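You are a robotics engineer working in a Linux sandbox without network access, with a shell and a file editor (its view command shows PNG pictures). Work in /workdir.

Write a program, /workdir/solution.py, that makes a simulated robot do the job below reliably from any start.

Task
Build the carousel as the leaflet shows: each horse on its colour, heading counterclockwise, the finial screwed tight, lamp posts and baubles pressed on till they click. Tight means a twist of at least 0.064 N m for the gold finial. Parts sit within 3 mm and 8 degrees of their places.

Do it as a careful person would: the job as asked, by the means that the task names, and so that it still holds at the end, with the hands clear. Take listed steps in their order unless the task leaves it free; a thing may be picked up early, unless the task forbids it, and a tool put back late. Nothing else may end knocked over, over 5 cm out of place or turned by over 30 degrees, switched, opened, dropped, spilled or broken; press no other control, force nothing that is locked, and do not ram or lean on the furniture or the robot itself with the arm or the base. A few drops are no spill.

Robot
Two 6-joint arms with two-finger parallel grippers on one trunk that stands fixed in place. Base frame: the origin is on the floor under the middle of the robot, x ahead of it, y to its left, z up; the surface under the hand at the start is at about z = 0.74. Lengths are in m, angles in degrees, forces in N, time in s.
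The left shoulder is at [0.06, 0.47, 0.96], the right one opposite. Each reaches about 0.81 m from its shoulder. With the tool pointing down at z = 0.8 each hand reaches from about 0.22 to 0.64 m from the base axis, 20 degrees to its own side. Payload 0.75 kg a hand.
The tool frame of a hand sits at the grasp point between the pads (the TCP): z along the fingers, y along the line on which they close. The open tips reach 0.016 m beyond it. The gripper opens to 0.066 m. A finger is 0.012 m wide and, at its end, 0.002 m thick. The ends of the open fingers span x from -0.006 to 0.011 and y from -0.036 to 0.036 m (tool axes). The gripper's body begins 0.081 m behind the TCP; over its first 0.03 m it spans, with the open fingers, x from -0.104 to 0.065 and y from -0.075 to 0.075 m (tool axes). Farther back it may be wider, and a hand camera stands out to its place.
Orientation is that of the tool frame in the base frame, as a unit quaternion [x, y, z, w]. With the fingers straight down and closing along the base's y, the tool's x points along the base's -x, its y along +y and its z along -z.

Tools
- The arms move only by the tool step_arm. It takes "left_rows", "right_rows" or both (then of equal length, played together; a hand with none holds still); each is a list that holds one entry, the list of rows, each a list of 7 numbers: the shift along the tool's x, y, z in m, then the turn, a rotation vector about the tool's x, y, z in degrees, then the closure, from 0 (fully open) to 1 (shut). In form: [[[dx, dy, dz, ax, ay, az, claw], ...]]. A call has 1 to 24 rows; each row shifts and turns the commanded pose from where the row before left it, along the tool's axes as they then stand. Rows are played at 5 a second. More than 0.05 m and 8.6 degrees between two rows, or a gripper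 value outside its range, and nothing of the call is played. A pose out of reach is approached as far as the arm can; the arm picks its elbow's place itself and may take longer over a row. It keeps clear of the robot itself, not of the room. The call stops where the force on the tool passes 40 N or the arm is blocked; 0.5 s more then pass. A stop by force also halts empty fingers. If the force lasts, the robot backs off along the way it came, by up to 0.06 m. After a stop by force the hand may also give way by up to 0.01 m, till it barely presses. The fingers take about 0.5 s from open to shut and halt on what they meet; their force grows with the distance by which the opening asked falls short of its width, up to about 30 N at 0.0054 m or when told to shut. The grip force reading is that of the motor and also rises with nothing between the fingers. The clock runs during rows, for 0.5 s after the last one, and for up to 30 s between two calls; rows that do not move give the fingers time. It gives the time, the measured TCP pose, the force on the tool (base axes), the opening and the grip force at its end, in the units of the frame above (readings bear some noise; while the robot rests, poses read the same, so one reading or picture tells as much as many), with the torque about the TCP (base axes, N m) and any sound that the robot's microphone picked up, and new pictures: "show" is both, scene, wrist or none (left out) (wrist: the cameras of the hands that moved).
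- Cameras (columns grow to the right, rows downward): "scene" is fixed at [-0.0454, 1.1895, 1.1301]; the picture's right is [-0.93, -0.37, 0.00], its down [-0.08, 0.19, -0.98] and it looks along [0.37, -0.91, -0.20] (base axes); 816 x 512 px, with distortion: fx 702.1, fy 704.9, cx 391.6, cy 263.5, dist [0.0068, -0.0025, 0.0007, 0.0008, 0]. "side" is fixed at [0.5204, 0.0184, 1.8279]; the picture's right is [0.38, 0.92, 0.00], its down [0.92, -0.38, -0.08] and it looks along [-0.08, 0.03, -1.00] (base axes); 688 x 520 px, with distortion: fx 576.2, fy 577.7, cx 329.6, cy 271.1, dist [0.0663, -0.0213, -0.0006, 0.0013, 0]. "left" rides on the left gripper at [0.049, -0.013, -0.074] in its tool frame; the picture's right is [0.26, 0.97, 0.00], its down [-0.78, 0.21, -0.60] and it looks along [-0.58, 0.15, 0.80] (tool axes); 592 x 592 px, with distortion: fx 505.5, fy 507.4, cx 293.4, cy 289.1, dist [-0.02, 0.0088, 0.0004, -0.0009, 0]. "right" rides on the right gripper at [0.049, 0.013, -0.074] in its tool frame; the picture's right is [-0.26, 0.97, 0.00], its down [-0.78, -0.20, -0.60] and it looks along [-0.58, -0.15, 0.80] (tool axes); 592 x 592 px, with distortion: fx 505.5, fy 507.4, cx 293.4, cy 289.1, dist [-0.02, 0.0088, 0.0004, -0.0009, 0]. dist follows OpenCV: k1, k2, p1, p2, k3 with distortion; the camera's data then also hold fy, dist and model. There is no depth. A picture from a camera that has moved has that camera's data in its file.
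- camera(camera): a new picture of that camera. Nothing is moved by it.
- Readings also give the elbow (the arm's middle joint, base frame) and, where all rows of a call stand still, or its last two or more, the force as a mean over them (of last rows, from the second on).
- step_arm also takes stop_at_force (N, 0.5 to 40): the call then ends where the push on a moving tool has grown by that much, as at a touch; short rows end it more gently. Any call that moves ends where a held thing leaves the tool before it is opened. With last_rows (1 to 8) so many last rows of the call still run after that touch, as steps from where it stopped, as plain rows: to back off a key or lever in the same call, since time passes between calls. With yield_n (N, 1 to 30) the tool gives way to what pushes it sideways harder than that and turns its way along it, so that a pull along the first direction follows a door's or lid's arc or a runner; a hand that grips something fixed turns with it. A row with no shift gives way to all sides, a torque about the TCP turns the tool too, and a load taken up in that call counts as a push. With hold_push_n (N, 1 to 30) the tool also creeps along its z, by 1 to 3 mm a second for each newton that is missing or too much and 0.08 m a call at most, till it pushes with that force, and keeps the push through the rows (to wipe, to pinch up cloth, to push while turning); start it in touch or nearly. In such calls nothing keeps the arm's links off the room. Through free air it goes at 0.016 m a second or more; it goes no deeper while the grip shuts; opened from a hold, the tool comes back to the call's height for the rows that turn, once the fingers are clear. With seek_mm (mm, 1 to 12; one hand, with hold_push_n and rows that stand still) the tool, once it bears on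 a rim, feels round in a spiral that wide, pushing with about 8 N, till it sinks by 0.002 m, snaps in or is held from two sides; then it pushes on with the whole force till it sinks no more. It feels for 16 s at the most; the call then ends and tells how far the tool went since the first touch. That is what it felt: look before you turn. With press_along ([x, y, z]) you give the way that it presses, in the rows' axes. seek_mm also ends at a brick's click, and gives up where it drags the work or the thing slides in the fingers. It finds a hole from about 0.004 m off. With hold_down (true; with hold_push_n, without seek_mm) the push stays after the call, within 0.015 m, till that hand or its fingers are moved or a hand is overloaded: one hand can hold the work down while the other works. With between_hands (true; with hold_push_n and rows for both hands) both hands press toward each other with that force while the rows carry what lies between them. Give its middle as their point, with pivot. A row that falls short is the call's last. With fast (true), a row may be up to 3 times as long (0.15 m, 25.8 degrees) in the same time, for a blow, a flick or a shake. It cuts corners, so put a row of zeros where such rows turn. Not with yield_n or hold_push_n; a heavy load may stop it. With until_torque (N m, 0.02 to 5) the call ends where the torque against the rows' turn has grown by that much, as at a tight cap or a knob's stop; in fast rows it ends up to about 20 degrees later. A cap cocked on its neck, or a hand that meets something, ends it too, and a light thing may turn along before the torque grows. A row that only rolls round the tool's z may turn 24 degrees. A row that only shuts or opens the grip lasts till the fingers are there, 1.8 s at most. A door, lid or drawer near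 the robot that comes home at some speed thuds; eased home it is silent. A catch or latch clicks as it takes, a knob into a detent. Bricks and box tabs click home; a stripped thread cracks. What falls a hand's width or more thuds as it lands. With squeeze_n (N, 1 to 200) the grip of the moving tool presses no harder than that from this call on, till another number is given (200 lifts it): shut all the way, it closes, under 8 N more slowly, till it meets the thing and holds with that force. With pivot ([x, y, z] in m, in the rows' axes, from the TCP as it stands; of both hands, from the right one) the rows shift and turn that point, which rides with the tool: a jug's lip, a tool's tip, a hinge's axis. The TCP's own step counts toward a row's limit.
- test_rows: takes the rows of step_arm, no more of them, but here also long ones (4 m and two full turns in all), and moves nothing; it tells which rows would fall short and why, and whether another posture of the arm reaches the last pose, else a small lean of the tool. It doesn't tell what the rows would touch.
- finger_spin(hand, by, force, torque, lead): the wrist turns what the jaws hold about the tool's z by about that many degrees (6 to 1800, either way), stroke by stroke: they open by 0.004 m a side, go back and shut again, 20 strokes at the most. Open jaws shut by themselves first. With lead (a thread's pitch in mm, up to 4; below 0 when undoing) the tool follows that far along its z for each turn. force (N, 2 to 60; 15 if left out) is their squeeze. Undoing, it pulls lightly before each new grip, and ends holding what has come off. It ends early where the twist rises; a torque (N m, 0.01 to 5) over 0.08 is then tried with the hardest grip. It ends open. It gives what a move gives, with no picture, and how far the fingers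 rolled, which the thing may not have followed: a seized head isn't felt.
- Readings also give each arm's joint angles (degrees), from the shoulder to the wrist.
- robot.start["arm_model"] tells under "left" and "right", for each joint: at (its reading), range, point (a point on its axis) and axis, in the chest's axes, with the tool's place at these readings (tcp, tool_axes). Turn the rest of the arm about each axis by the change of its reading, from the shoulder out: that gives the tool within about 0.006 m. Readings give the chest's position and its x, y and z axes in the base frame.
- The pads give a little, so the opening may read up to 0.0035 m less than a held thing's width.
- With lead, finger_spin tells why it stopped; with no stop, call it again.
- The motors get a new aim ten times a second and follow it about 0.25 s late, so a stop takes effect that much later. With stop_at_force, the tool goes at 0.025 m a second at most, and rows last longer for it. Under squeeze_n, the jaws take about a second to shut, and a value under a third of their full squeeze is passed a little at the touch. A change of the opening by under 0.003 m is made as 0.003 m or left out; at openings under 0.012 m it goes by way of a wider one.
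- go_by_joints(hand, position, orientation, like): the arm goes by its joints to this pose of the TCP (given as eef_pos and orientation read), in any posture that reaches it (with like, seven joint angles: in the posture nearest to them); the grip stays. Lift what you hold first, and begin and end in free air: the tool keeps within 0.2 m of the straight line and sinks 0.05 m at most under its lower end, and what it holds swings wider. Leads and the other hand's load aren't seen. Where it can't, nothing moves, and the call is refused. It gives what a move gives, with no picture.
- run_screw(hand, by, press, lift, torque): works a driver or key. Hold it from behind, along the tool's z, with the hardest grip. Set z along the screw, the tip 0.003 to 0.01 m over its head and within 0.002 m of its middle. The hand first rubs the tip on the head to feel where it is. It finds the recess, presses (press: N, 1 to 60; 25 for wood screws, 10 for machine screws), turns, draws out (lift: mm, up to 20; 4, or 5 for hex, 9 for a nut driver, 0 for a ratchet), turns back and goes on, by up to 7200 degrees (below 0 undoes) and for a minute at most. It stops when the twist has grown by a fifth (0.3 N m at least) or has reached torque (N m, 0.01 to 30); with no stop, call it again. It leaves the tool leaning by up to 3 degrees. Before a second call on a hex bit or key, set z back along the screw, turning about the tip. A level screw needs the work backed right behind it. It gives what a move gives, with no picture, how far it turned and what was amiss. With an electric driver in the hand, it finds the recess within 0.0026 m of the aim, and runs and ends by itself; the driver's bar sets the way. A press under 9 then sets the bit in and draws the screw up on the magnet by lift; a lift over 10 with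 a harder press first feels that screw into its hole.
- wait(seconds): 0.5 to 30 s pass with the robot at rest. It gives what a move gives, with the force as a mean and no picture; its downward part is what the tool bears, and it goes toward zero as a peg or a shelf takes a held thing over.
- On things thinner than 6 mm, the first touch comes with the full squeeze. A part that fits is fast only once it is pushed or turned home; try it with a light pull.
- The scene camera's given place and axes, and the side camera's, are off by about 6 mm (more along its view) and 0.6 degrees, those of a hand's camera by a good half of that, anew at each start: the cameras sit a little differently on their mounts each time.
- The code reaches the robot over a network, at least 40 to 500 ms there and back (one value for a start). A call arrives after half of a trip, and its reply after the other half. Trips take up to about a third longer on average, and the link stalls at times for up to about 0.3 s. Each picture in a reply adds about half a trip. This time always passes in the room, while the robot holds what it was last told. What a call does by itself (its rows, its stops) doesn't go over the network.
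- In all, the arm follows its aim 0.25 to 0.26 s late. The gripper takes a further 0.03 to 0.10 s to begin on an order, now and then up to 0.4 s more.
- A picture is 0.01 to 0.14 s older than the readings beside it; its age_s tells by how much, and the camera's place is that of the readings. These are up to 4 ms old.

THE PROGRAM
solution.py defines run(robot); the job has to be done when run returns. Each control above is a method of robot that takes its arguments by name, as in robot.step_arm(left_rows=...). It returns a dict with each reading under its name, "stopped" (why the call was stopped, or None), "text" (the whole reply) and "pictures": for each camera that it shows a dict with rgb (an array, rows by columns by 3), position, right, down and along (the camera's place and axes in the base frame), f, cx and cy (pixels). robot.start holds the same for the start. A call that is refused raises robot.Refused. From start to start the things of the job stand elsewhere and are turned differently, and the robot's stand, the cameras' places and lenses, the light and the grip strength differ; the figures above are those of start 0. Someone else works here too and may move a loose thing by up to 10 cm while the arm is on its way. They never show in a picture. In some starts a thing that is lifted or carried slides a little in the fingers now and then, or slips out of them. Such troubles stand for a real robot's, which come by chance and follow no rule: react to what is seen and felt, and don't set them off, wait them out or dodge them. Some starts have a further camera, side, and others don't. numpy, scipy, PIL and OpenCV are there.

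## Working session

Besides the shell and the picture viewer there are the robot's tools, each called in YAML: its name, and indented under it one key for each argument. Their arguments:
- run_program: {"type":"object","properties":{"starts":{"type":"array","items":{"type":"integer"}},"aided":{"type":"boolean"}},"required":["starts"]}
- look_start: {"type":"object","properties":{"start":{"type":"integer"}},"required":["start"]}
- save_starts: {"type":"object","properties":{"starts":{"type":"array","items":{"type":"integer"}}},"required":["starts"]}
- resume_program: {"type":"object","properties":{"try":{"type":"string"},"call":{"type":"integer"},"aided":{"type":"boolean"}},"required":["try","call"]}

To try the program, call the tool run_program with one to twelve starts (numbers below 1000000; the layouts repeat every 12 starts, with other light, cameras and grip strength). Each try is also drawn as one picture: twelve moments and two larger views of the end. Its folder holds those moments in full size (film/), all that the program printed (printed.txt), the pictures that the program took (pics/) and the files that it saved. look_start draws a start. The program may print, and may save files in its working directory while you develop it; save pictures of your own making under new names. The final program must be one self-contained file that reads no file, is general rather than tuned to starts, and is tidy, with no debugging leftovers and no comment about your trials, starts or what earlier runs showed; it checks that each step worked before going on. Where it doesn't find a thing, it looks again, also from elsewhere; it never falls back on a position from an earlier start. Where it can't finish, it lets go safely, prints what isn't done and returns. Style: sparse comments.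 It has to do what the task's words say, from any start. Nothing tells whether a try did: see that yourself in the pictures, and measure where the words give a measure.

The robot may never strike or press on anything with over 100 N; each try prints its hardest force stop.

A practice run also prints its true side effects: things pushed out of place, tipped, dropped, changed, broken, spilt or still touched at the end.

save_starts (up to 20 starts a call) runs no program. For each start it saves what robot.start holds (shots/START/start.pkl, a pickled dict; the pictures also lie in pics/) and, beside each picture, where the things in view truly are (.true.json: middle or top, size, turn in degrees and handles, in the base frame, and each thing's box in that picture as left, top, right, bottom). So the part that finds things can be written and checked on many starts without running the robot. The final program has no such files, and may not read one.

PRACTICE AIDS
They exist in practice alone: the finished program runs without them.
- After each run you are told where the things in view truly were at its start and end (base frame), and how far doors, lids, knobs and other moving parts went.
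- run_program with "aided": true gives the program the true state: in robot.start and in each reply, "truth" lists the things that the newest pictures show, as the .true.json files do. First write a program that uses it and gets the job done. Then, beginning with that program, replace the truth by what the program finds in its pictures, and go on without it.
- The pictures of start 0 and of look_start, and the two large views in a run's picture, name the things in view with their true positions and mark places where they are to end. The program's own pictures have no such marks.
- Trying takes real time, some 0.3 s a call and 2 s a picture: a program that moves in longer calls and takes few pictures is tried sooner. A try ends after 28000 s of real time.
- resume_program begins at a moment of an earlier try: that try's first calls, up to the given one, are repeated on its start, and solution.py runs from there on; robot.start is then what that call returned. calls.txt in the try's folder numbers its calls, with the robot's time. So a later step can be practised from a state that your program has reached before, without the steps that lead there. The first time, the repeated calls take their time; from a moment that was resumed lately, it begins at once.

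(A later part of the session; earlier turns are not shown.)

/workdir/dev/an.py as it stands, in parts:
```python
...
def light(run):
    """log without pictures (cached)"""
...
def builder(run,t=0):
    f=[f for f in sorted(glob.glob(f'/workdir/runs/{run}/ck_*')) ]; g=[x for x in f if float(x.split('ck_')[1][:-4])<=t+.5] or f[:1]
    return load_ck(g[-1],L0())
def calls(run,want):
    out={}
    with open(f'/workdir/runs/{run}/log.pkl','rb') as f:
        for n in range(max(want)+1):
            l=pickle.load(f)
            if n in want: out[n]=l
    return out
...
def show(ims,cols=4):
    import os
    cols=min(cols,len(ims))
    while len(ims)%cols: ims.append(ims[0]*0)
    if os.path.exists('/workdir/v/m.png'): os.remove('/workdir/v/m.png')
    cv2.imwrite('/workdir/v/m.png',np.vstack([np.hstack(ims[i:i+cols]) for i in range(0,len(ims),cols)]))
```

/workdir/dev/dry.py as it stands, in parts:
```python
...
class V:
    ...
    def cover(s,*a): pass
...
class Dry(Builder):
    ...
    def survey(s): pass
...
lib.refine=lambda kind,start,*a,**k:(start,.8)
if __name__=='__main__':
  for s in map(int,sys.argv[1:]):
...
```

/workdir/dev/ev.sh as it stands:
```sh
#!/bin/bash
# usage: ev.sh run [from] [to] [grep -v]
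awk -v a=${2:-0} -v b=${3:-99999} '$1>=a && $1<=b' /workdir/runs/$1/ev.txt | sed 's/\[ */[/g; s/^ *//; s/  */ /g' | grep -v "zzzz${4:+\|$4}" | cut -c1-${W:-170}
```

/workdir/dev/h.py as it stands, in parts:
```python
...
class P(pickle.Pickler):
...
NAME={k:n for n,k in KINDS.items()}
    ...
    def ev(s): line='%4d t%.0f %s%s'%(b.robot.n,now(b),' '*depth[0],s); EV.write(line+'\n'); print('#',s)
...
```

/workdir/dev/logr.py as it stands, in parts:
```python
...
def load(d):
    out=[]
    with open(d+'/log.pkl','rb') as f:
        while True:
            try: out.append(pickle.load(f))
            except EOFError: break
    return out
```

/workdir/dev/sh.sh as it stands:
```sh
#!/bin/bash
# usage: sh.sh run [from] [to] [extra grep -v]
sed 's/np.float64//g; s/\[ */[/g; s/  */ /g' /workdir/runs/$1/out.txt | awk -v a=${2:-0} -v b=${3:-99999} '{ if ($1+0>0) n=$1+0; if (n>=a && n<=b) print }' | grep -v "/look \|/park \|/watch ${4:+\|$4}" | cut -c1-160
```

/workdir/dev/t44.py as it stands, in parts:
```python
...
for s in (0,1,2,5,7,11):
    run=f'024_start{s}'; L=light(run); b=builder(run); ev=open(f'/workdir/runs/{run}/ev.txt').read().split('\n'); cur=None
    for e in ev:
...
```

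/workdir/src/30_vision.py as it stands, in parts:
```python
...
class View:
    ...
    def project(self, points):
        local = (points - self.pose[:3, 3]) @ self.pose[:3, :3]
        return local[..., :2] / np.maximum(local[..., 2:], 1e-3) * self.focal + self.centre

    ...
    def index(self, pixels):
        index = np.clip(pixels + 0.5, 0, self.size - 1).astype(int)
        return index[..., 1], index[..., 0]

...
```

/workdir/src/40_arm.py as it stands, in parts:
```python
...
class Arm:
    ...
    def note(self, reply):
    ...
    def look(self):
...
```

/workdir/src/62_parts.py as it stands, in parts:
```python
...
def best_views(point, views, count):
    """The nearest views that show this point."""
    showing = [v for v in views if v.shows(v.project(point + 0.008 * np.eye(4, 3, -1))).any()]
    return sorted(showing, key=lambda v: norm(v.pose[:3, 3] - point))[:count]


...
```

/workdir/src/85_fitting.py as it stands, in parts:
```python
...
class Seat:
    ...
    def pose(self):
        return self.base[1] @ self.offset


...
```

```bash
cd /workdir/dev; python3 - <<'E'
from an import *
L=light('026_start22'); O=np.array([.525,-.1,.79]); seen=None
for n,l in enumerate(L):
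    r=l[2]
    if r and r.get('truth'):
        for t in r['truth']:
            if 'white horse' in t['name'] or ('horse' in t['name'] and 'white' in t['name']):
                s=(tuple(np.round((np.array(t['centre'])-O)/MM).astype(int)),t['tilt'],t['yaw'])
                if s!=seen: print(n,s); seen=s
E
cat ../src/30_vision.py | sed -n 1,140p
```

```text
0 ((np.int64(-116), np.int64(-42), np.int64(-6)), 0, -89.0)

# ---------------------------------------------------------------- pictures

# Colour and its share, then middle and spread of log(r/g), log(b/g) and log brightness, with the tray as neutral grey.
SHADES = np.array([
    (WOOD, 0.75, 0.15, -0.28, 0.58, 0.03, 0.035, 0.12),
    (WOOD, 0.25, 0.17, -0.31, 0.25, 0.03, 0.04, 0.3),
    (GREY, 0.8, 0, 0, 0.03, 0.025, 0.025, 0.15),
    (GREY, 0.2, 0.02, -0.02, -0.3, 0.03, 0.035, 0.2),
    (GOLD, 0.12, 0.12, -0.55, 0.6, 0.08, 0.15, 0.15),
    (GOLD, 0.55, 0.29, -0.8, 0.2, 0.05, 0.12, 0.3),
    (GOLD, 0.33, 0.4, -1, 0.05, 0.07, 0.18, 0.3),
    (WHITE, 0.35, 0.04, -0.16, 0.62, 0.03, 0.04, 0.15),
    (WHITE, 0.4, 0.01, -0.05, 0.65, 0.03, 0.04, 0.13),
    (WHITE, 0.25, 0.08, -0.16, 0.2, 0.05, 0.06, 0.25),
    (PURPLE, 1, 0.31, 0.55, 0.2, 0.06, 0.1, 0.35),
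    (TEAL, 1, -0.7, -0.1, 0.1, 0.25, 0.05, 0.35),
    (PINK, 1, 0.62, 0.2, 0.45, 0.1, 0.08, 0.3),
    (BLACK, 1, 0.08, -0.11, -0.95, 0.06, 0.06, 0.3),
])
WOOD_TINT = np.array([0.56, 0.4, 0.12])
HUE_BINS, LIGHT_BINS = 0.25 * np.sinh(np.linspace(-2.7, 2, 70)), np.linspace(-1.8, 1, 26)


def colour_odds():
    """The odds of each colour for every bin of the three features."""
    features = combos(HUE_BINS, HUE_BINS, LIGHT_BINS).T
    odds = np.zeros((HOLE + 1, len(features)), np.float32)
    for colour, share, *row in SHADES:
        off = (((features - row[:3]) / row[3:]) ** 2).sum(1)
        odds[int(colour)] += share * (1 + off / 8) ** -5.5 / np.prod(row[3:])
    odds[OTHER] += 0.5
    odds /= odds.sum(0)
    odds[PALE] = odds[WHITE] + odds[GREY]
    return odds


ODDS = colour_odds()


def cast(origin, rays, scene):
    """For each ray: distance, colour and index of the first of the scene's (shape, pose) pairs that it meets."""
    far = np.full(len(rays), np.inf)
    colour, which = np.full(len(rays), -1), np.full(len(rays), -1)
    for index, (shape, pose) in enumerate(scene):
        eye, own = (origin - pose[:3, 3]) @ pose[:3, :3], rays @ pose[:3, :3]
        near = np.flatnonzero(norm(np.cross(own, shape.middle - eye), axis=1) < shape.radius)
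        corners = shape.corners - eye
        front = (corners[:, 0] * shape.normals).sum(1) < -1e-9
        if not len(near) or not front.any():
            continue
        a, b, c = corners[front].transpose(1, 0, 2)
        volume = (a * np.cross(b, c)).sum(1, keepdims=True)
        u, v, w = (np.float32(own[near]) @ np.float32(np.cross(p, q) / volume).T for p, q in ((b, c), (c, a), (a, b)))
        closeness = np.where(np.minimum(np.minimum(u, v), w) >= -1e-4, u + v + w, 0)
        first = closeness.argmax(1)
        distance = 1 / (closeness[np.arange(len(near)), first] + 1e-9)
        nearer = distance < np.minimum(far[near], 10)
        hit = near[nearer]
        far[hit], colour[hit], which[hit] = distance[nearer], shape.colours[front][first[nearer]], index
    return far, colour, which


def ground(points):
    """Height of the table, the tray or the deck under these points."""
    x, y = points[..., 0], points[..., 1]
    on_tray = (x > TRAY_LOW[0]) & (x < TRAY_HIGH[0]) & (y > TRAY_LOW[1]) & (y < TRAY_HIGH[1])
    return np.where(x * x + y * y < DECK_RADIUS ** 2, 0, np.where(on_tray, TRAY_Z, TABLE_Z))


class View:
    """One picture, freed of distortion, with the pose of its camera."""

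    def __init__(self, picture):
        self.focal = np.array([picture["f"], picture.get("fy", picture["f"])])
        self.centre = np.array([picture["cx"], picture["cy"]])
        lens = np.array([[self.focal[0], 0, self.centre[0]], [0, self.focal[1], self.centre[1]], [0, 0, 1]])
        self.rgb = cv2.undistort(picture["rgb"], lens, np.array(picture.get("dist", np.zeros(5)), float))
        self.size = np.array(self.rgb.shape[1::-1])
        u, _, vt = np.linalg.svd(np.c_[picture["right"], picture["down"], picture["along"]])
        self.read = frame(u @ vt, picture["position"])
        self.pose = self.read
        self.shades = self.covered = None
        self.screens = []

    def project(self, points):
        local = (points - self.pose[:3, 3]) @ self.pose[:3, :3]
        return local[..., :2] / np.maximum(local[..., 2:], 1e-3) * self.focal + self.centre

    def rays(self, pixels):
        flat = (np.asarray(pixels, float) - self.centre) / self.focal
        return unit(np.concatenate([flat, np.ones(flat.shape[:-1] + (1,))], -1)) @ self.pose[:3, :3].T

    def on_level(self, pixels, z):
        rays = self.rays(pixels)
        return self.pose[:3, 3] + rays * (z - self.pose[2, 3]) / np.minimum(rays[..., 2:], -1e-3)

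    def holds(self, pixels, margin=2):
        return ((pixels > margin) & (pixels < self.size - 1 - margin)).all(-1)

    def white_point(self):
        """Log colour of the tray in this picture's light, judged from the tray and table in view."""
        pixels = combos(range(8, self.size[0], 10), range(8, self.size[1], 10)).T.astype(int)
        shade = np.log(self.rgb[pixels[:, 1], pixels[:, 0]] + 6.0)
        points = self.on_level(pixels, TRAY_Z)
        bare = (np.abs(points[:, :2] - (-0.05, 0)) < (0.24, 0.55)).all(1) & (shade.max(1) > 4.2)
        warmth = shade[:, 0] - shade[:, 2]
        tray = bare & (ground(points) == TRAY_Z) & (warmth < 0.25) & (norm(points[:, :2], axis=1) > 0.1)
        table = bare & (ground(points) == TABLE_Z) & (warmth > 0.25) & (shade[:, 0] < np.log(256))
        votes = np.r_[shade[tray], shade[table] - WOOD_TINT]
        return np.median(votes, 0) if len(votes) > 150 else None

    def features(self, white):
        shade = np.log(cv2.GaussianBlur(np.float32(self.rgb), (0, 0), 0.8) + 6) - np.float32(white)
        return np.dstack([shade[..., 0] - shade[..., 1], shade[..., 2] - shade[..., 1], shade.max(2)])

    def classify(self, white):
        bins = [np.searchsorted((edges[1:] + edges[:-1]) / 2, feature)
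                for edges, feature in zip((HUE_BINS, HUE_BINS, LIGHT_BINS), np.moveaxis(self.features(white), 2, 0))]
        self.shades = np.int32((bins[0] * len(HUE_BINS) + bins[1]) * len(LIGHT_BINS) + bins[2])

    def index(self, pixels):
        index = np.clip(pixels + 0.5, 0, self.size - 1).astype(int)
        return index[..., 1], index[..., 0]

    def share(self, pixels, colours):
        """How surely each pixel has the given colour."""
        return ODDS[colours, self.shades[self.index(pixels)]]

    def cover(self, things):
        """Marks where these (shape, pose) pairs and the fingers stand in the picture."""
        self.covered = np.zeros(self.rgb.shape[:2], np.uint8)
        for shape, pose in [*things, *self.screens]:
            corners = apply(pose, shape.corners)
            facing = ((self.pose[:3, 3] - corners[:, 0]) * (shape.normals @ pose[:3, :3].T)).sum(1) > 0
            ahead = ((corners - self.pose[:3, 3]) @ self.pose[:3, 2]).max(1) > 0.01
            if self.holds(self.project(corners), -200).any():
                for triangle in np.int32(np.clip(self.project(corners[facing & ahead]), -3e4, 3e4)):
                    cv2.fillConvexPoly(self.covered, triangle, 1)
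        self.covered = cv2.dilate(self.covered, np.ones((3, 3), np.uint8))
```

```bash
cd /workdir; bash dev/sh.sh 026_start14 181 187; W=190 bash dev/ev.sh 026_start18 70 200; bash dev/sh.sh 026_start18 170 178;  W=190 bash dev/ev.sh 026_start18 880 1040
```

```text
181 t358 look/n3 r op12.7 g33 F[5. 5. -4.] part [73.7 -145.8 8.6] tilt [49.8 28.2]
 refine feel_hold/refit_hold lamp post q0.63 [74.6 -145.6 8.1] tilt [49.6 28.7] change [0.9 0.2 -0.5] [-0. 0.1 0.5] [0]
# feel_hold -> op12.7 [true-(-0.5,0.1,0.5) tilt90 yaw-57 vs tilt91 yaw125]
# put_down (-39.0,-381.0,-43.2) tilt90 ()
182 t363 hover/n3 r op12.7 g34 F[-2. -0. -4.] part [-32.6 -462.6 389.3] tilt [-2.3 -54.2]
183 t364 hover/n3 r op12.7 g33 F[2. 2. 1.] part [-38.7 -380.4 -7.6] tilt [0.1 -57.3]
184 t367 land/n3 r op12.7 g33 F[7. 5. 12.] part [-24.8 -374.9 -12.2] tilt [-0.2 -57.3]
185 t369 land/n3 r op12.7 g33 F[10. 8. 26.] part [-25.6 -373.1 -12.9] tilt [0.1 -57.3]
186 t371 land/n3 r op12.7 g34 F[6. 4. 2.] part [-28. -372.6 -7. ] tilt [-3.5 -57.2] STOP stopped in row 6 (right hand): the force on the tool passed its limit a
# STOPPED land/n3 stopped in row 6 (right hand): the force on the tool passed its limit at 40 N (the readings are from after the stop); the commanded pose is no
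# TROUBLE the right arm was stopped @ set_in fetch put_down land play take_stock
Trouble: the right arm was stopped.
# recover 
187 t372 lift/n3 r op12.7 g33 F[10. 7. -4.] part [-36.6 -376.1 -0.8] tilt [-3.4 -57.2] {'stops so far': '1, the hardest at 40 N'}
# set_aside right
# put_down (-50.5,-423.9,-43.2) tilt90 ()
78 t133 seek -> missing purpleH pinkH tealH lower upper whiteH bauble bauble bauble bauble finial post post post post
78 t133 seek -> missing whiteH
78 t133 map_bench -> 36 views cpu60 canopy(-128,217,t7) purpleH(-122,-146,t0) pinkH(-165,-252,t0) tealH(-176,-22,t0) lower(-73,-402,t1) upper(4,-295,t0) whiteH? bauble(98,-149,t78) bauble(65
112 t207 seek -> missing whiteH
112 t207 seek -> missing 
112 t207 map_bench -> 52 views cpu73 canopy(-128,217,t7) purpleH(-122,-146,t0) pinkH(-165,-252,t0) tealH(-176,-22,t0) lower(-73,-402,t1) upper(4,-295,t0) whiteH(-177,-84,t0) bauble(98,-149,t
112 t207 make_way ck=207.3
112 t207 open_up bauble(136.4,105.4,-42.6)
112 t207 move_aside post(118.4,66.5,-31.2)
112 t207 grasp post (118.4,66.5,-31.2) l az -50 lean 45 roll 0 camunder op57
116 t227 sight -> (118.5,66.1,-31.3) [true-(0.5,-0.1,0.3) tilt91 yaw-47 vs tilt91 yaw123]
122 t237 feel_hold -> op45.2 [true-(0.2,0.2,-0.2) tilt93 yaw-41 vs tilt92 yaw120]
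122 t237 set_aside left
122 t237 put_down (-207.5,82.0,-43.2) tilt90 ()
129 t250 open_up bauble(136.4,105.4,-42.6)
129 t250 rake bauble(136.4,105.4,-42.6)
129 t250 grasp tealH (-176.7,-22.7,-6.1) l az -12 lean 46 roll 0 camunder op15
133 t266 sight -> (-176.7,-22.9,-5.5) [true-(0.0,0.6,-0.6) tilt0 yaw3 vs tilt1 yaw3]
145 t286 line_up -> az -14 lean 47 roll 0 camunder [true-(-0.3,-0.9,-0.3) tilt1 yaw-1 vs tilt1 yaw0]
150 t297 find bauble
157 t309 seek -> missing 
163 t323 find bauble
170 t335 seek -> missing 
170 t335 set_aside left
170 t335 put_down (-211.5,-5.0,-50.0) tilt0 ()
174 t346 TROUBLE the left hand falls short @ make_way open_up rake set_aside put_down confirm
174 t346 recover 
175 t347 set_aside left
175 t347 put_down (-222.0,11.5,-50.0) tilt0 ()
178 t353 TROUBLE the left hand falls short @ build persist recover set_aside put_down confirm
178 t353 recover 
179 t354 set_aside left
179 t354 put_down (-222.0,11.5,-50.0) tilt0 ()
185 t365 find 
185 t365 make_way ck=364.7
185 t365 step 0 post ck=364.7 cpu103 wall871 mem346
185 t365 grasp post (-184.5,82.0,-43.2) l az -180 lean 27 roll 0 camunder op24
188 t372 sight -> (-183.0,82.5,-41.8) [true-(-1.0,-0.5,-1.2) tilt90 yaw-90 vs tilt89 yaw-92]
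194 t382 feel_hold -> op12.5 [true-(-1.5,0.2,-0.7) tilt90 yaw-88 vs tilt89 yaw-89]
170 t335 look/n3 r op66.1 g0 F[-9. -7. 4.] tool [-0.9 123.7 116.5]
# seek -> missing 
# set_aside left
# put_down (-211.5,-5.0,-50.0) tilt0 ()
171 t339 park/n3 r op66.1 g0 F[6. 2. 3.] tool [-187.9 -468.9 261.2]
172 t342 hover/n3 l op2.7 g33 F[-6. 7. 1.] part [-211.5 -5.2 -15.9] tilt [-0.3 -0.2]
173 t344 land/n3 l op2.7 g33 F[-8. 7. 3.] part [-211.4 -4.1 -42.3] tilt [-0.1 0.2]
174 t346 land/n3 l op2.7 g33 F[-6. 8. 8.] part [-209.6 -7.7 -45.5] tilt [0.1 0.5]
# TROUBLE the left hand falls short @ make_way open_up rake set_aside put_down confirm
Trouble: the left hand falls short.
# recover 
175 t347 lift/n3 l op2.7 g33 F[-0. 1. -4.] part [-209.7 -8. -19.4] tilt [0.3 0.4]
# set_aside left
# put_down (-222.0,11.5,-50.0) tilt0 ()
176 t349 hover/n3 l op2.7 g34 F[7. -6. -4.] part [-221.2 10.9 -13.5] tilt [-0.2 0.1]
177 t351 land/n3 l op2.7 g33 F[-6. 5. 2.] part [-222.9 12.3 -44.6] tilt [0.1 -0.1]
178 t353 land/n3 l op2.7 g33 F[-6. 6. 8.] part [-220.1 6.2 -45.9] tilt [-0. 0.9]
# TROUBLE the left hand falls short @ build persist recover set_aside put_down confirm
Trouble: the left hand falls short.
# recover 
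882 t1598 line_up -> az -3 lean 37 roll 0 camover [true-(-1.1,0.7,-0.3) tilt67 yaw-179 vs tilt31 yaw14]
891 t1614 line_up -> az -19 lean 68 roll 0 camover [true-(-0.8,1.3,-0.8) tilt68 yaw165 vs tilt25 yaw-1]
903 t1636 line_up -> az 62 lean 94 roll -1 camover [true-(-0.3,-1.9,-0.1) tilt73 yaw-113 vs tilt0 yaw78]
907 t1647 peck -> True (0.3,0.1,1.8)
914 t1656 line_up -> az 62 lean 95 roll -2 camover [true-(1.2,-0.9,-0.7) tilt73 yaw-112 vs tilt32 yaw82]
915 t1658 TROUBLE the bauble cannot be brought to its place in this grip @ build persist step set_in enter approach
915 t1658 recover 
917 t1660 set_aside right
917 t1660 put_down (-163.6,-90.0,-33.4) tilt127 (2,)
927 t1678 find bauble
933 t1687 seek -> missing 
933 t1687 find 
933 t1687 step 14 bauble ck=1687.3 cpu230 wall3165 mem346
933 t1687 grasp bauble (-162.2,-90.4,-42.3) r az 77 lean 48 roll 0 camunder op27
937 t1697 sight -> (-161.3,-88.7,-43.0) [true-(-0.7,-1.5,1.1) tilt83 yaw-13 vs tilt81 yaw-90]
943 t1707 feel_hold -> op14.4 [true-(-0.2,-0.7,0.0) tilt83 yaw-12 vs tilt84 yaw-79]
957 t1735 line_up -> az -5 lean 35 roll 0 camover [true-(0.5,-0.4,-0.8) tilt2 yaw116 vs tilt1 yaw-3]
961 t1746 peck -> True (-0.1,-1.1,2.0)
964 t1749 sink -> True (-1.1,-0.1,-0.5)
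969 t1754 press -> clicks+0 z-floor -0.4 F[-6. -10. 20.]
977 t1766 inspect -> (0.1,-0.3,0.7) [-0.2 0.1 0. ] [true-(-0.7,0.2,-0.3) tilt0 yaw63 vs tilt0 yaw-3]
977 t1766 thumb bauble(0.7,-54.2,113.6)
987 t1785 HEARD snap
987 t1785 press -> clicks+1 z-floor 3.6 F[-6. -6. 8.]
989 t1787 step 15 bauble ck=1787.3 cpu251 wall3322 mem346
989 t1787 grasp bauble (136.6,174.9,-42.0) l az 0 lean 35 roll 0 camover op37
993 t1796 sight -> (137.1,175.2,-43.7) [true-(0.1,0.5,1.7) tilt86 yaw47 vs tilt77 yaw-83]
996 t1803 TROUBLE the left hand falls short @ persist step set_in fetch grasp confirm
996 t1803 recover 
997 t1804 find 
997 t1804 step 15 bauble ck=1804.2 cpu253 wall3343 mem346
997 t1804 grasp bauble (137.1,175.2,-43.7) l az 0 lean 35 roll 0 camunder op37
1000 t1811 sight -> (137.5,175.8,-43.3) [true-(-0.4,-0.1,1.3) tilt86 yaw47 vs tilt77 yaw-84]
1004 t1820 TROUBLE the left hand falls short @ persist step set_in fetch grasp confirm
1004 t1820 recover 
1005 t1820 find 
1005 t1820 step 15 bauble ck=1820.5 cpu256 wall3366 mem346
1005 t1820 grasp bauble (137.5,175.8,-43.3) l az 0 lean 40 roll 0 camover op37
1009 t1828 sight -> (137.3,175.0,-44.0) [true-(-0.1,0.7,2.0) tilt86 yaw47 vs tilt77 yaw-83]
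1012 t1834 TROUBLE the left hand falls short @ persist step set_in fetch grasp confirm
1012 t1834 recover 
1013 t1835 find 
1013 t1835 step 15 bauble ck=1835.3 cpu258 wall3389 mem346
1013 t1835 grasp bauble (137.3,175.0,-44.0) l az 0 lean 35 roll 0 camunder op37
1016 t1842 sight -> (139.0,175.8,-44.0) [true-(-1.8,-0.0,2.1) tilt86 yaw47 vs tilt78 yaw-85]
1022 t1852 feel_hold -> op22.0 [true-(0.2,0.3,-0.2) tilt78 yaw140 vs tilt111 yaw-136]
1022 t1852 set_aside left
1022 t1852 put_down (-167.6,97.8,-36.8) tilt111 (2,)
1029 t1866 find bauble
1035 t1875 seek -> missing 
1035 t1875 grasp bauble (-173.4,89.8,-42.6) l az -6 lean 39 roll 0 camunder op27
1038 t1882 sight -> (-171.3,89.5,-43.5) [true-(-2.0,0.5,1.5) tilt86 yaw70 vs tilt86 yaw-99]
```

```bash
cd /workdir; W=190 bash dev/ev.sh 026_start21 110 135; bash dev/sh.sh 026_start21 126 131; W=190 bash dev/ev.sh 026_start21 490 680; W=190 bash dev/ev.sh 026_start20 130 300;  W=190 bash dev/ev.sh 026_start20 1150 1200
```

```text
115 t256 seek -> missing 
115 t256 set_aside left
115 t256 put_down (-199.5,-50.0,-50.0) tilt0 ()
122 t273 move_aside bauble(109.3,58.8,-30.7)
122 t273 grasp bauble (109.3,58.8,-30.7) l az -62 lean 49 roll 7 camunder op27
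126 t284 sight -> (109.4,57.4,-31.0) [true-(-0.5,1.9,1.1) tilt86 yaw6 vs tilt84 yaw143]
130 t293 TROUBLE the left hand falls short @ build persist make_way move_aside grasp confirm
130 t293 recover 
131 t294 find 
131 t294 make_way ck=294.4
131 t294 move_aside bauble(109.4,57.4,-31.0)
131 t294 grasp bauble (109.4,57.4,-31.0) l az -50 lean 40 roll 0 camover op32
134 t304 sight -> (109.1,58.8,-30.2) [true-(-0.2,0.5,0.3) tilt86 yaw6 vs tilt84 yaw143]
126 t284 look/n3 l op65.7 g0 F[-8. 5. 4.] tool [91.4 94.4 16.9]
 refine g/sight bauble q0.80 [113.2 46.8 -32. ] tilt [-19.2 53.7] change [-0.3 -1.6 0.2] [-2.6 -0.7 -2.8] [0]
 refine g/sight bauble q0.74 [112.4 48.5 -31.3] tilt [-19.3 53.5] change [0.5 -1.2 -0.3] [-1. 0.1 -3.8] [0]
 refine g/sight bauble q0.39 [108.7 57.8 -37.8] tilt [0.1 0.1] change [1.2 -1.9 0.2] [-0.1 0.1 -0. ] [0]
 refine g/sight bauble q0.35 [93.2 62.5 -31.6] tilt [56.8 -2.4] change [-3.4 2.8 -0.6] [0.3 0. -2.4] [0]
 refine g/sight bauble q0.35 [98.2 50.7 -31.7] tilt [37.1 43.1] change [-1.5 -1.2 -0.6] [-0.3 -0.4 4.2] [0]
 refine g/sight bauble q0.76 [112.6 48. -31.5] tilt [-19. 53.7] change [5.1 -0.8 -0.4] [-0.6 -2.3 19.2] [0]
 refine g/sight bauble q0.56 [116.2 49.1 -32.2] tilt [-32.6 46.6] change [1. -2.9 -1.1] [-0.7 1.1 -9.9] [0]
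 refine g/sight bauble q0.30 [121.9 60.8 -30.9] tilt [-56.9 0.7] change [3.5 1.1 0.1] [-0.1 -0.2 -0.6] [0]
 refine g/sight bauble q0.30 [113.7 66.1 -30.9] tilt [-45.3 -34.4] change [-1.5 -1.3 0.2] [-0.5 -0.9 -7.7] [0]
 refine g/sight bauble q0.43 [107.7 69.9 -31.3] tilt [5.5 -56.6] change [0.2 -0.7 -0.2] [-0.2 0.7 5.4] [0]
 refine g/sight bauble q0.36 [100.8 65.8 -31.3] tilt [37.5 -42.8] change [1. -1.6 -0.3] [0.6 -0.1 -3.7] [0]
# sight -> (109.4,57.4,-31.0) [true-(-0.5,1.9,1.1) tilt86 yaw6 vs tilt84 yaw143]
127 t286 g2/n3 l op26.6 g0 F[-10. 4. 5.] tool [106.3 66.4 -2.7]
128 t288 land/n3 l op26.6 g0 F[-9. 4. 4.] tool [105.7 68.7 -13.6]
129 t291 land/n3 l op26.6 g0 F[-10. 4. 5.] tool [104.4 64.9 -16.6]
130 t293 land/n3 l op26.6 g0 F[-9. 4. 6.] tool [107.1 64.9 -19.3]
# TROUBLE the left hand falls short @ build persist make_way move_aside grasp confirm
Trouble: the left hand falls short.
# recover 
131 t294 lift/n3 l op26.6 g0 F[12. -5. -6.] tool [108.4 64.5 -4.7]
# find 
# make_way ck=294.4
# move_aside bauble(109.4,57.4,-31.0)
# grasp bauble (109.4,57.4,-31.0) l az -50 lean 40 roll 0 camover op32
492 t1020 sink -> True (1.3,-0.8,0.9)
501 t1037 inspect -> (0.4,-0.4,-0.1) [0.2 0. 0.5] [true-(-0.4,0.4,0.1) tilt0 yaw-90 vs tilt0 yaw-89]
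501 t1037 step 8 lower ck=1037.0 cpu137 wall1960 mem312
501 t1037 examine lower(-94.1,-380.5,-33.1)
507 t1049 sight -> (-94.0,-380.6,-33.3) [true-(0.0,-0.5,0.3) tilt90 yaw-5 vs tilt90 yaw-5]
507 t1049 grasp lower (-94.0,-380.5,-33.3) r az 84 lean 50 roll 0 camunder op45
511 t1060 sight -> (-93.9,-380.9,-33.6) [true-(-0.1,-0.1,0.6) tilt90 yaw-5 vs tilt88 yaw-5]
518 t1074 feel_hold -> op32.8 [true-(-0.1,0.3,0.7) tilt90 yaw-5 vs tilt90 yaw-5]
527 t1096 line_up -> az 6 lean 40 roll 0 camover [true-(0.1,-0.7,0.1) tilt0 yaw90 vs tilt0 yaw93]
536 t1121 peck -> False (1.1,-1.8,8.6)
542 t1131 line_up -> az 3 lean 40 roll 1 camover [true-(-0.3,0.4,0.9) tilt2 yaw87 vs tilt2 yaw89]
551 t1156 peck -> False (0.6,-2.2,10.3)
557 t1166 line_up -> az 2 lean 43 roll 1 camover [true-(-0.1,-0.0,0.8) tilt1 yaw86 vs tilt1 yaw89]
566 t1190 peck -> False (-0.1,0.4,8.9)
572 t1201 line_up -> az 3 lean 44 roll 0 camover [true-(0.4,-0.1,0.5) tilt1 yaw86 vs tilt0 yaw89]
583 t1229 peck -> False (-0.2,1.2,10.0)
590 t1240 line_up -> az 4 lean 44 roll 0 camover [true-(0.3,-0.6,0.5) tilt2 yaw87 vs tilt1 yaw88]
597 t1261 peck -> False (-0.1,0.2,13.0)
603 t1270 line_up -> az 5 lean 46 roll 1 camover [true-(0.2,-0.5,0.2) tilt2 yaw89 vs tilt1 yaw91]
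612 t1296 peck -> False (2.1,-0.8,11.8)
612 t1296 TROUBLE the lower column does not go in @ build persist step set_in enter
612 t1296 recover 
614 t1298 set_aside right
614 t1298 put_down (-178.5,-86.0,-50.0) tilt0 ()
628 t1320 find 
628 t1320 step 8 lower ck=1320.1 cpu171 wall2456 mem312
628 t1320 examine lower(-178.5,-86.0,-24.9)
633 t1329 sight -> (-174.6,-86.3,-25.4) [true-(-0.4,-0.7,0.5) tilt0 yaw-154 vs tilt0 yaw-150]
633 t1329 grasp lower (-174.6,-86.3,-25.4) r az 123 lean 40 roll 0 camover op45
637 t1338 sight -> (-175.5,-86.3,-25.6) [true-(0.5,-0.7,0.7) tilt0 yaw-154 vs tilt0 yaw-153]
643 t1351 feel_hold -> op32.8 [true-(1.3,-0.2,0.6) tilt1 yaw-154 vs tilt3 yaw-153]
655 t1372 line_up -> az 5 lean 38 roll 1 camover [true-(0.4,0.0,0.3) tilt2 yaw89 vs tilt2 yaw89]
662 t1390 peck -> True (-0.2,0.0,5.9)
665 t1395 sink -> True (-0.7,-0.8,-2.7)
674 t1417 inspect -> (-0.4,-0.5,-0.3) [0. 0.1 -1. ] [true-(0.4,0.5,0.3) tilt0 yaw90 vs tilt0 yaw88]
674 t1417 step 9 upper ck=1417.2 cpu189 wall2583 mem312
674 t1417 examine upper(4.8,-294.8,8.1)
674 t1417 grasp upper (4.7,-294.6,8.1) r az -67 lean 33 roll 0 camover op45
679 t1430 sight -> (5.2,-294.6,8.3) [true-(-0.2,-0.4,-1.3) tilt0 yaw-90 vs tilt0 yaw0]
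130 t244 seek -> missing 
141 t264 find bauble
152 t279 seek -> missing 
162 t296 find bauble
173 t310 seek -> missing 
183 t328 find bauble
188 t333 TROUBLE the right camera cannot be brought there @ make_way open_up rake find look_at move_to_best
188 t333 recover 
188 t333 set_aside left
188 t333 put_down (-199.5,77.5,-50.0) tilt0 ()
194 t345 find bauble
201 t354 seek -> missing 
201 t354 make_way ck=354.3
201 t354 open_up bauble(135.7,203.1,-42.5)
201 t354 move_aside bauble(134.7,240.9,-40.7)
201 t354 grasp bauble (134.7,240.9,-40.7) l az 0 lean 25 roll 0 camover op32
204 t364 sight -> (134.1,241.0,-40.8) [true-(0.0,-0.9,1.6) tilt141 yaw18 vs tilt142 yaw-141]
210 t374 feel_hold -> op14.4 [true-(-0.0,-0.9,-1.2) tilt149 yaw20 vs tilt153 yaw-146]
210 t374 set_aside left
210 t374 put_down (-5.1,387.5,-24.2) tilt153 (2,)
217 t386 find bauble
223 t394 seek -> missing 
223 t394 open_up bauble(135.7,203.1,-42.5)
223 t394 rake bauble(135.7,203.1,-42.5)
223 t394 grasp tealH (-199.5,77.3,-6.0) l az 180 lean 33 roll 0 camover op15
226 t410 sight -> (-197.3,79.3,-6.0) [true-(0.3,0.5,-0.0) tilt1 yaw-90 vs tilt0 yaw-89]
240 t431 line_up -> az 0 lean 32 roll 0 camover [true-(-0.3,-0.8,-0.8) tilt1 yaw90 vs tilt1 yaw89]
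245 t443 find bauble
246 t446 TROUBLE the right camera cannot be brought there @ make_way open_up rake find look_at move_to_best
246 t446 recover 
246 t446 set_aside left
246 t446 put_down (-199.5,77.5,-50.0) tilt0 ()
252 t456 find bauble
258 t465 seek -> missing 
258 t465 make_way ck=465.2
258 t465 step 0 post ck=465.2 cpu116 wall1089 mem313
258 t465 grasp post (47.4,-276.8,-31.3) r az -31 lean 0 roll 0 camover op24
262 t477 sight -> (47.5,-277.0,-30.6) [true-(0.5,-0.0,-0.4) tilt90 yaw59 vs tilt89 yaw59]
269 t489 feel_hold -> op12.5 [true-(0.8,-0.3,1.9) tilt91 yaw56 vs tilt96 yaw21]
269 t489 put_down (-224.5,-56.4,-43.3) tilt90 ()
276 t504 grasp post (-213.0,-36.5,-43.3) l az -119 lean 28 roll 0 camover op24
281 t513 sight -> (-216.9,-33.7,-43.0) [true-(-0.1,-0.3,-0.0) tilt90 yaw149 vs tilt89 yaw-33]
287 t522 feel_hold -> op12.5 [true-(0.7,-0.2,0.2) tilt89 yaw151 vs tilt89 yaw-33]
297 t537 line_up -> az -74 lean 62 roll 1 camunder [true-(-0.3,0.4,0.6) tilt1 yaw71 vs tilt1 yaw120]
1152 t2035 line_up -> az -10 lean 47 roll 0 camover [true-(-3.8,2.9,-4.4) tilt63 yaw-107 vs tilt37 yaw-143]
1171 t2049 TROUBLE the left arm finds no free way @ set_in enter approach hover move travel
1171 t2049 recover 
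1172 t2050 set_aside left
1172 t2050 put_down (-186.7,99.6,-43.1) tilt83 ()
1181 t2064 find 
1181 t2064 step 15 bauble ck=2064.5 cpu296 wall3764 mem313
1181 t2064 grasp bauble (-177.0,94.0,-41.7) l az 149 lean 20 roll 0 camunder op27
1184 t2069 sight -> (-179.6,99.1,-42.1) [true-(-0.2,0.1,0.1) tilt84 yaw-56 vs tilt83 yaw-76]
1184 t2069 grasp bauble (-179.6,99.1,-42.1) l az -139 lean 43 roll 0 camunder op27
1187 t2074 sight -> (-181.7,97.7,-43.5) [true-(2.0,1.5,1.5) tilt84 yaw-56 vs tilt83 yaw-75]
1193 t2084 feel_hold -> op14.4 [true-(0.7,0.4,0.1) tilt84 yaw-55 vs tilt84 yaw-69]
1200 t2096 line_up -> az -2 lean 41 roll -1 camover [true-(0.3,-0.4,0.9) tilt1 yaw-140 vs tilt0 yaw-170]
```

```bash
cd /workdir/dev; sed -n 140,250p ../src/30_vision.py; grep -h "map_bench" ../runs/026_start*/ev.txt | sed 's/[a-zA-Z]*([-0-9,t]*)//g; s/  */ /g' | cut -c1-100; python3 - <<'E'
from an import *
for run,name,y0 in(('026_start23','upper',-.1),('026_start22','white horse',-.1)):
    L=light(run); O=np.array([.525,y0,.79]); seen=None; ns=[]
    for n,l in enumerate(L[:120]):
        r=l[2]
        if r and r.get('truth') and r.get('pictures'):
            for t in r['truth']:
                if name in t['name'] or NAME[UPPER]==t['name'] and name=='upper':
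                    s=(tuple(int(v) for v in np.round((np.array(t['centre'])-O)/MM)),t['tilt'],t['yaw'])
                    if s!=seen: print(n,s,t.keys()); seen=s
                    ns.append(n)
    print(ns)
E
```

```text
        self.covered = cv2.dilate(self.covered, np.ones((3, 3), np.uint8))

    def shows(self, pixels):
        return self.holds(pixels) & (self.covered[self.index(pixels)] == 0)

    def outline(self, shape, pose, others=(), pitch=5):
        """Points on the visible edges of a shape: place, picture normal and the colours behind and ahead."""
        eye = self.pose[:3, 3]
        facing = (((eye - pose[:3, 3]) @ pose[:3, :3] - shape.corners[:, 0]) * shape.normals).sum(1) > 0
        a, b = facing[shape.sides.T]
        ends = apply(pose, shape.edges[(a != b) | (a & shape.marked)].reshape(-1, 3)).reshape(-1, 2, 3)
        ends = ends[((ends - eye) @ self.pose[:3, 2] > 0.01).any(1)]
        reach = np.maximum(norm(ends.mean(1) - eye, axis=1), 0.03)
        across = norm(np.cross(ends[:, 1] - ends[:, 0], unit(ends.mean(1) - eye)), axis=1)
        marks = np.r_[0, np.cumsum(across / reach * self.focal[0])]
        along = np.arange(pitch / 2, marks[-1], max(pitch, marks[-1] / 700))
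        edge = np.searchsorted(marks, along) - 1
        step = ends[edge, 1] - ends[edge, 0]
        points = ends[edge, 0] + step * ((along - marks[edge]) / np.diff(marks)[edge])[:, None]
        pixels = self.project(points)
        tangents = unit(self.project(points + unit(step) * 1e-4) - pixels)
        normals = tangents[:, ::-1] * (1, -1)
        inside = self.holds(pixels, 5)
        points, pixels, normals = points[inside], pixels[inside], normals[inside]
        scene = [(shape, pose), *others, *self.screens]
        rays = self.rays(np.r_[pixels - 1.2 * normals, pixels + 1.2 * normals])
        far, colour, which = (v.reshape(2, -1) for v in cast(eye, rays, scene))
        depth = norm(points - eye, axis=1)
        own = (which == 0) & (np.abs(far - depth) < 0.004 + 0.012 * depth)
        clear = (far > depth - 0.002) | own
        keep = own.any(0) & clear.all(0) & (colour[0] != colour[1])
        colour = np.where((which == 0) | (colour == colour[::-1]), colour, -1)
        keep &= ((colour >= 0) & (colour != OTHER)).any(0)
        return points[keep], normals[keep], colour[:, keep]

    def match(self, points, normals, colours, reach):
        """Looks along each normal for the edge; gives its pixel and a weight from 0 to 1."""
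        steps = np.arange(-reach - 4, reach + 4.1)
        pixels = self.project(points)
        line = pixels[:, None] + normals[:, None] * steps[:, None]
        aside = normals[:, None, ::-1] * (1, -1)
        profile = np.log(6 + sum(cv2.remap(self.rgb, np.float32(line + k * aside), None, cv2.INTER_LINEAR)
                                 / 3 for k in (-1.2, 0, 1.2)))
        linear = np.exp(profile)
        slope = linear[:, 2:] - linear[:, :-2]
        slope = norm(slope, axis=2) + norm(slope - slope.mean(2, keepdims=True), axis=2)
        strength = slope[:, 3:-3]

        def sides(values):
            n = len(steps) - 8
            return ((values[:, 1:1 + n] + values[:, 2:2 + n]) / 2, (values[:, 6:6 + n] + values[:, 7:7 + n]) / 2)

        fit = np.zeros_like(strength)
        light = sides(profile.mean(2))
        for side, colour in enumerate(colours):
            found = sides(self.share(line, np.maximum(colour, 0)[:, None]))
            contrast = np.where((colour == HOLE)[:, None], np.clip(3 * (light[1 - side] - light[side]), 0, 1),
                                found[side] * (1 - found[1 - side]))
            fit = np.maximum(fit, contrast * ((colour >= 0) & (colour != OTHER))[:, None])
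        dark = np.maximum(*sides(self.share(line, BLACK))) * ~np.isin(colours, (BLACK, HOLE, OTHER)).any(0)[:, None]
        peak = (strength >= slope[:, 2:-4]) & (strength > slope[:, 4:-2]) & self.holds(line[:, 4:-4])
        merit = peak * (0.08 + 0.92 * fit) * (1 - 0.9 * dark) * np.minimum(strength / 25, 1)
        best = (merit * np.sqrt(strength) * np.exp(-0.7 * (steps[4:-4] / reach) ** 2)).argmax(1)
        rows = np.arange(len(points))
        before, top, after = (slope[rows, best + 3 + k] for k in (-1, 0, 1))
        offset = steps[best + 4] + np.clip(0.5 * (before - after) / (before - 2 * top + after - 1e-6), -1, 1)
        return pixels + normals * offset[:, None], merit[rows, best]

    def slopes(self, points, normals, about):
        """How far each point moves along its picture normal per nudge of its body about a point."""
        local = (points - self.pose[:3, 3]) @ self.pose[:3, :3]
        pull = normals * self.focal / local[:, 2:]
        pull = np.c_[pull, -(pull * local[:, :2]).sum(1) / local[:, 2]] @ self.pose[:3, :3].T
        return np.c_[pull, np.cross(points - about, pull)]

    def evidence(self, shape, pose, others, reach, about, pitch=5):
        """Normal equations for a nudge of the shape, and how many of its edge points were seen and met."""
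        points, normals, colours = self.outline(shape, pose, others, pitch)
        if len(points) < 4:
            return np.zeros((0, 6)), np.zeros(0), np.zeros(0)
        found, weight = self.match(points, normals, colours, reach)
        return self.slopes(points, normals, about), ((found - self.project(points)) * normals).sum(1), weight


def solve(slopes, offsets, weights, stiffness, pull, reach):
    """Robust least squares for a nudge; the prior has this stiffness and wants the nudge `pull`."""
    nudge, noise = np.zeros(6), max(0.5, reach / 5)
    for scale in (4, 2.5, 1.5, 1):
        w = weights / (1 + ((offsets - slopes @ nudge) / (noise * scale)) ** 2) ** 2 / noise ** 2 / 4
        firmness = slopes.T @ (w[:, None] * slopes) + stiffness
        nudge = np.linalg.solve(firmness, slopes.T @ (w * offsets) + stiffness @ pull)
    return nudge, firmness


def fit_shape(shape, pose, views, prior, others=(), reaches=(8, 5, 3, 2)):
    """Fits a pose to the edges in the views. prior(pose) gives a stiffness and the nudge that it wants.

    Returns the pose, the share of edge points that were met, their number, and the pose's stiffness."""
    for reach in reaches:
        about = apply(pose, shape.middle[None])[0]
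        slopes, offsets, weights = (np.concatenate(v) for v in zip(*(
            view.evidence(shape, pose, others, reach, about) for view in views)))
        nudge, firmness = solve(slopes, offsets, weights, *prior(pose), reach)
        pose = shift(*about) @ twist(nudge) @ shift(*-about) @ pose
    met = np.minimum(2 * weights, 1) / (1 + ((offsets - slopes @ nudge) / 1.2) ** 4)
    return pose, met.sum() / (len(met) + 3), len(met), firmness

 76 t133 map_bench -> 36 views cpu55 
 76 t138 map_bench -> 36 views cpu59 upper? whiteH? 
 110 t217 map_bench -> 52 views cpu76 
 76 t138 map_bench -> 36 views cpu55 whiteH? 
 110 t218 map_bench -> 52 views cpu68 
 74 t129 map_bench -> 36 views cpu56 
 76 t152 map_bench -> 36 views cpu54 whiteH? 
 110 t238 map_bench -> 52 views cpu67 
 78 t130 map_bench -> 36 views cpu59 upper? whiteH? 
 113 t207 map_bench -> 52 views cpu76 
 78 t133 map_bench -> 36 views cpu60 whiteH? 
 112 t207 map_bench -> 52 views cpu73 
 76 t127 map_bench -> 36 views cpu55 
 76 t128 map_bench -> 36 views cpu61 
 77 t151 map_bench -> 36 views cpu54 
 76 t134 map_bench -> 36 views cpu60 whiteH? 
 111 t213 map_bench -> 52 views cpu79 whiteH? 
 77 t139 map_bench -> 36 views cpu62 upper? 
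 112 t219 map_bench -> 52 views cpu77 upper? 
0 ((-187, 2, -33), 90, -109.0) dict_keys(['name', 'centre', 'size', 'yaw', 'tilt', 'foot_top_z'])
[0, 3, 5, 7, 9, 12, 14, 16, 18, 21, 23, 25, 27, 29, 31, 33, 35, 37, 39, 42, 44, 46, 48, 50, 52, 54, 56, 59, 61, 63, 65, 67, 69, 71, 73, 75, 77, 80, 82, 84, 86, 88, 90, 92, 94, 97, 99, 102, 104, 106, 108, 110, 112, 115]
0 ((-116, -42, -6), 0, -89.0) dict_keys(['name', 'centre', 'size', 'yaw', 'tilt', 'foot_top_z'])
[0, 3, 5, 7, 9, 12, 14, 16, 18, 21, 23, 25, 27, 29, 31, 33, 35, 37, 39, 42, 44, 46, 48, 50, 52, 54, 56, 58, 60, 62, 64, 66, 68, 70, 72, 74, 76, 79, 81, 83, 85, 87, 89, 91, 93, 96, 98, 101, 103, 105, 107, 109, 111, 114]
```

```bash
cd /workdir/dev; cat > sv.py <<'E'
"""survey views of run 026, cached: sv(start) -> builder, views, truth"""
from an import *
import os
def sv(s,run='026'):
    run=f'{run}_start{s}'; f=f'/workdir/runs/{run}/survey.pkl'; b=builder(run,0)
    if not os.path.exists(f):
        end=int([l for l in open(f'/workdir/runs/{run}/ev.txt') if 'make_way' in l][0].split()[0])
        C=calls(run,range(end+1)); R=[C[n][2] for n in range(1,end+1) if C[n][2] and C[n][2].get('pictures')]
        pickle.dump((R,C[0][2]['truth']),open(f,'wb'))
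    R,T=pickle.load(open(f,'rb')); V=[]
    for a in b.arms: a.whites=[]
    for r in R:
        a=[a for a in b.arms if a.side in r['pictures']][0]; a.note(r); a.rest=lambda **k:None; V.append(a.look())
    return b,V,[dict(t,c=np.array(t['centre'])-b.O) for t in T]
def crop(v,c,r=.06,size=160,im=None):
    p=v.project(c[None])[0]; d=r/norm(c-v.pose[:3,3])*505; im=v.rgb if im is None else im
    M=np.float32([[-size/2/d,0,size/2+p[0]*size/2/d],[0,-size/2/d,size/2+p[1]*size/2/d]])
    return cv2.warpAffine(im,M,(size,size))
PAL=np.array([(200,160,90),(110,110,110),(255,200,0),(255,255,255),(150,0,255),(0,200,170),(255,80,150),(0,0,0),(0,0,0),(0,0,255),(0,0,0)],float)
def classes(v):
    o=ODDS[:,v.shades].copy(); o[PALE]=0
    return np.uint8(np.einsum('kij,kc->ijc',o,PAL).clip(0,255))
if __name__=='__main__':
    ims=[]
    for s,name in((22,'white horse'),(23,NAME[UPPER]),(13,NAME[UPPER])):
        b,V,T=sv(s); c=[t for t in T if t['name']==name][0]['c']
        for v in V: v.cover([DECK_IN_PLACE])
        near=best_views(c,V,8)
        ims+=[crop(v,c)[...,::-1] for v in near]+[crop(v,c,im=classes(v))[...,::-1] for v in near]
        print(s,c,[V.index(v) for v in near],[round(norm(v.pose[:3,3]-c),2) for v in near],[np.round(np.median(a.whites,0),2) for a in b.arms])
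    show(ims,8)
E
python3 sv.py
```

```text
22 [-0.12 -0.04 -0.01] [17, 9, 8, 34, 22, 24, 19, 21] [np.float64(0.24), np.float64(0.26), np.float64(0.26), np.float64(0.28), np.float64(0.28), np.float64(0.29), np.float64(0.29), np.float64(0.31)] [array([4.83, 4.77, 4.71]), array([5.16, 5.09, 5.03])]
23 [-0.19  0.   -0.03] [17, 42, 35, 51, 43, 34, 3, 50] [np.float64(0.25), np.float64(0.27), np.float64(0.29), np.float64(0.29), np.float64(0.32), np.float64(0.33), np.float64(0.34), np.float64(0.35)] [array([4.63, 4.59, 4.53]), array([4.79, 4.74, 4.68])]
13 [-0.17 -0.31 -0.03] [31, 49, 32, 48, 34, 47, 4, 2] [np.float64(0.32), np.float64(0.33), np.float64(0.34), np.float64(0.34), np.float64(0.34), np.float64(0.35), np.float64(0.56), np.float64(0.61)] [array([4.74, 4.74, 4.71]), array([4.77, 4.71, 4.66])]
```

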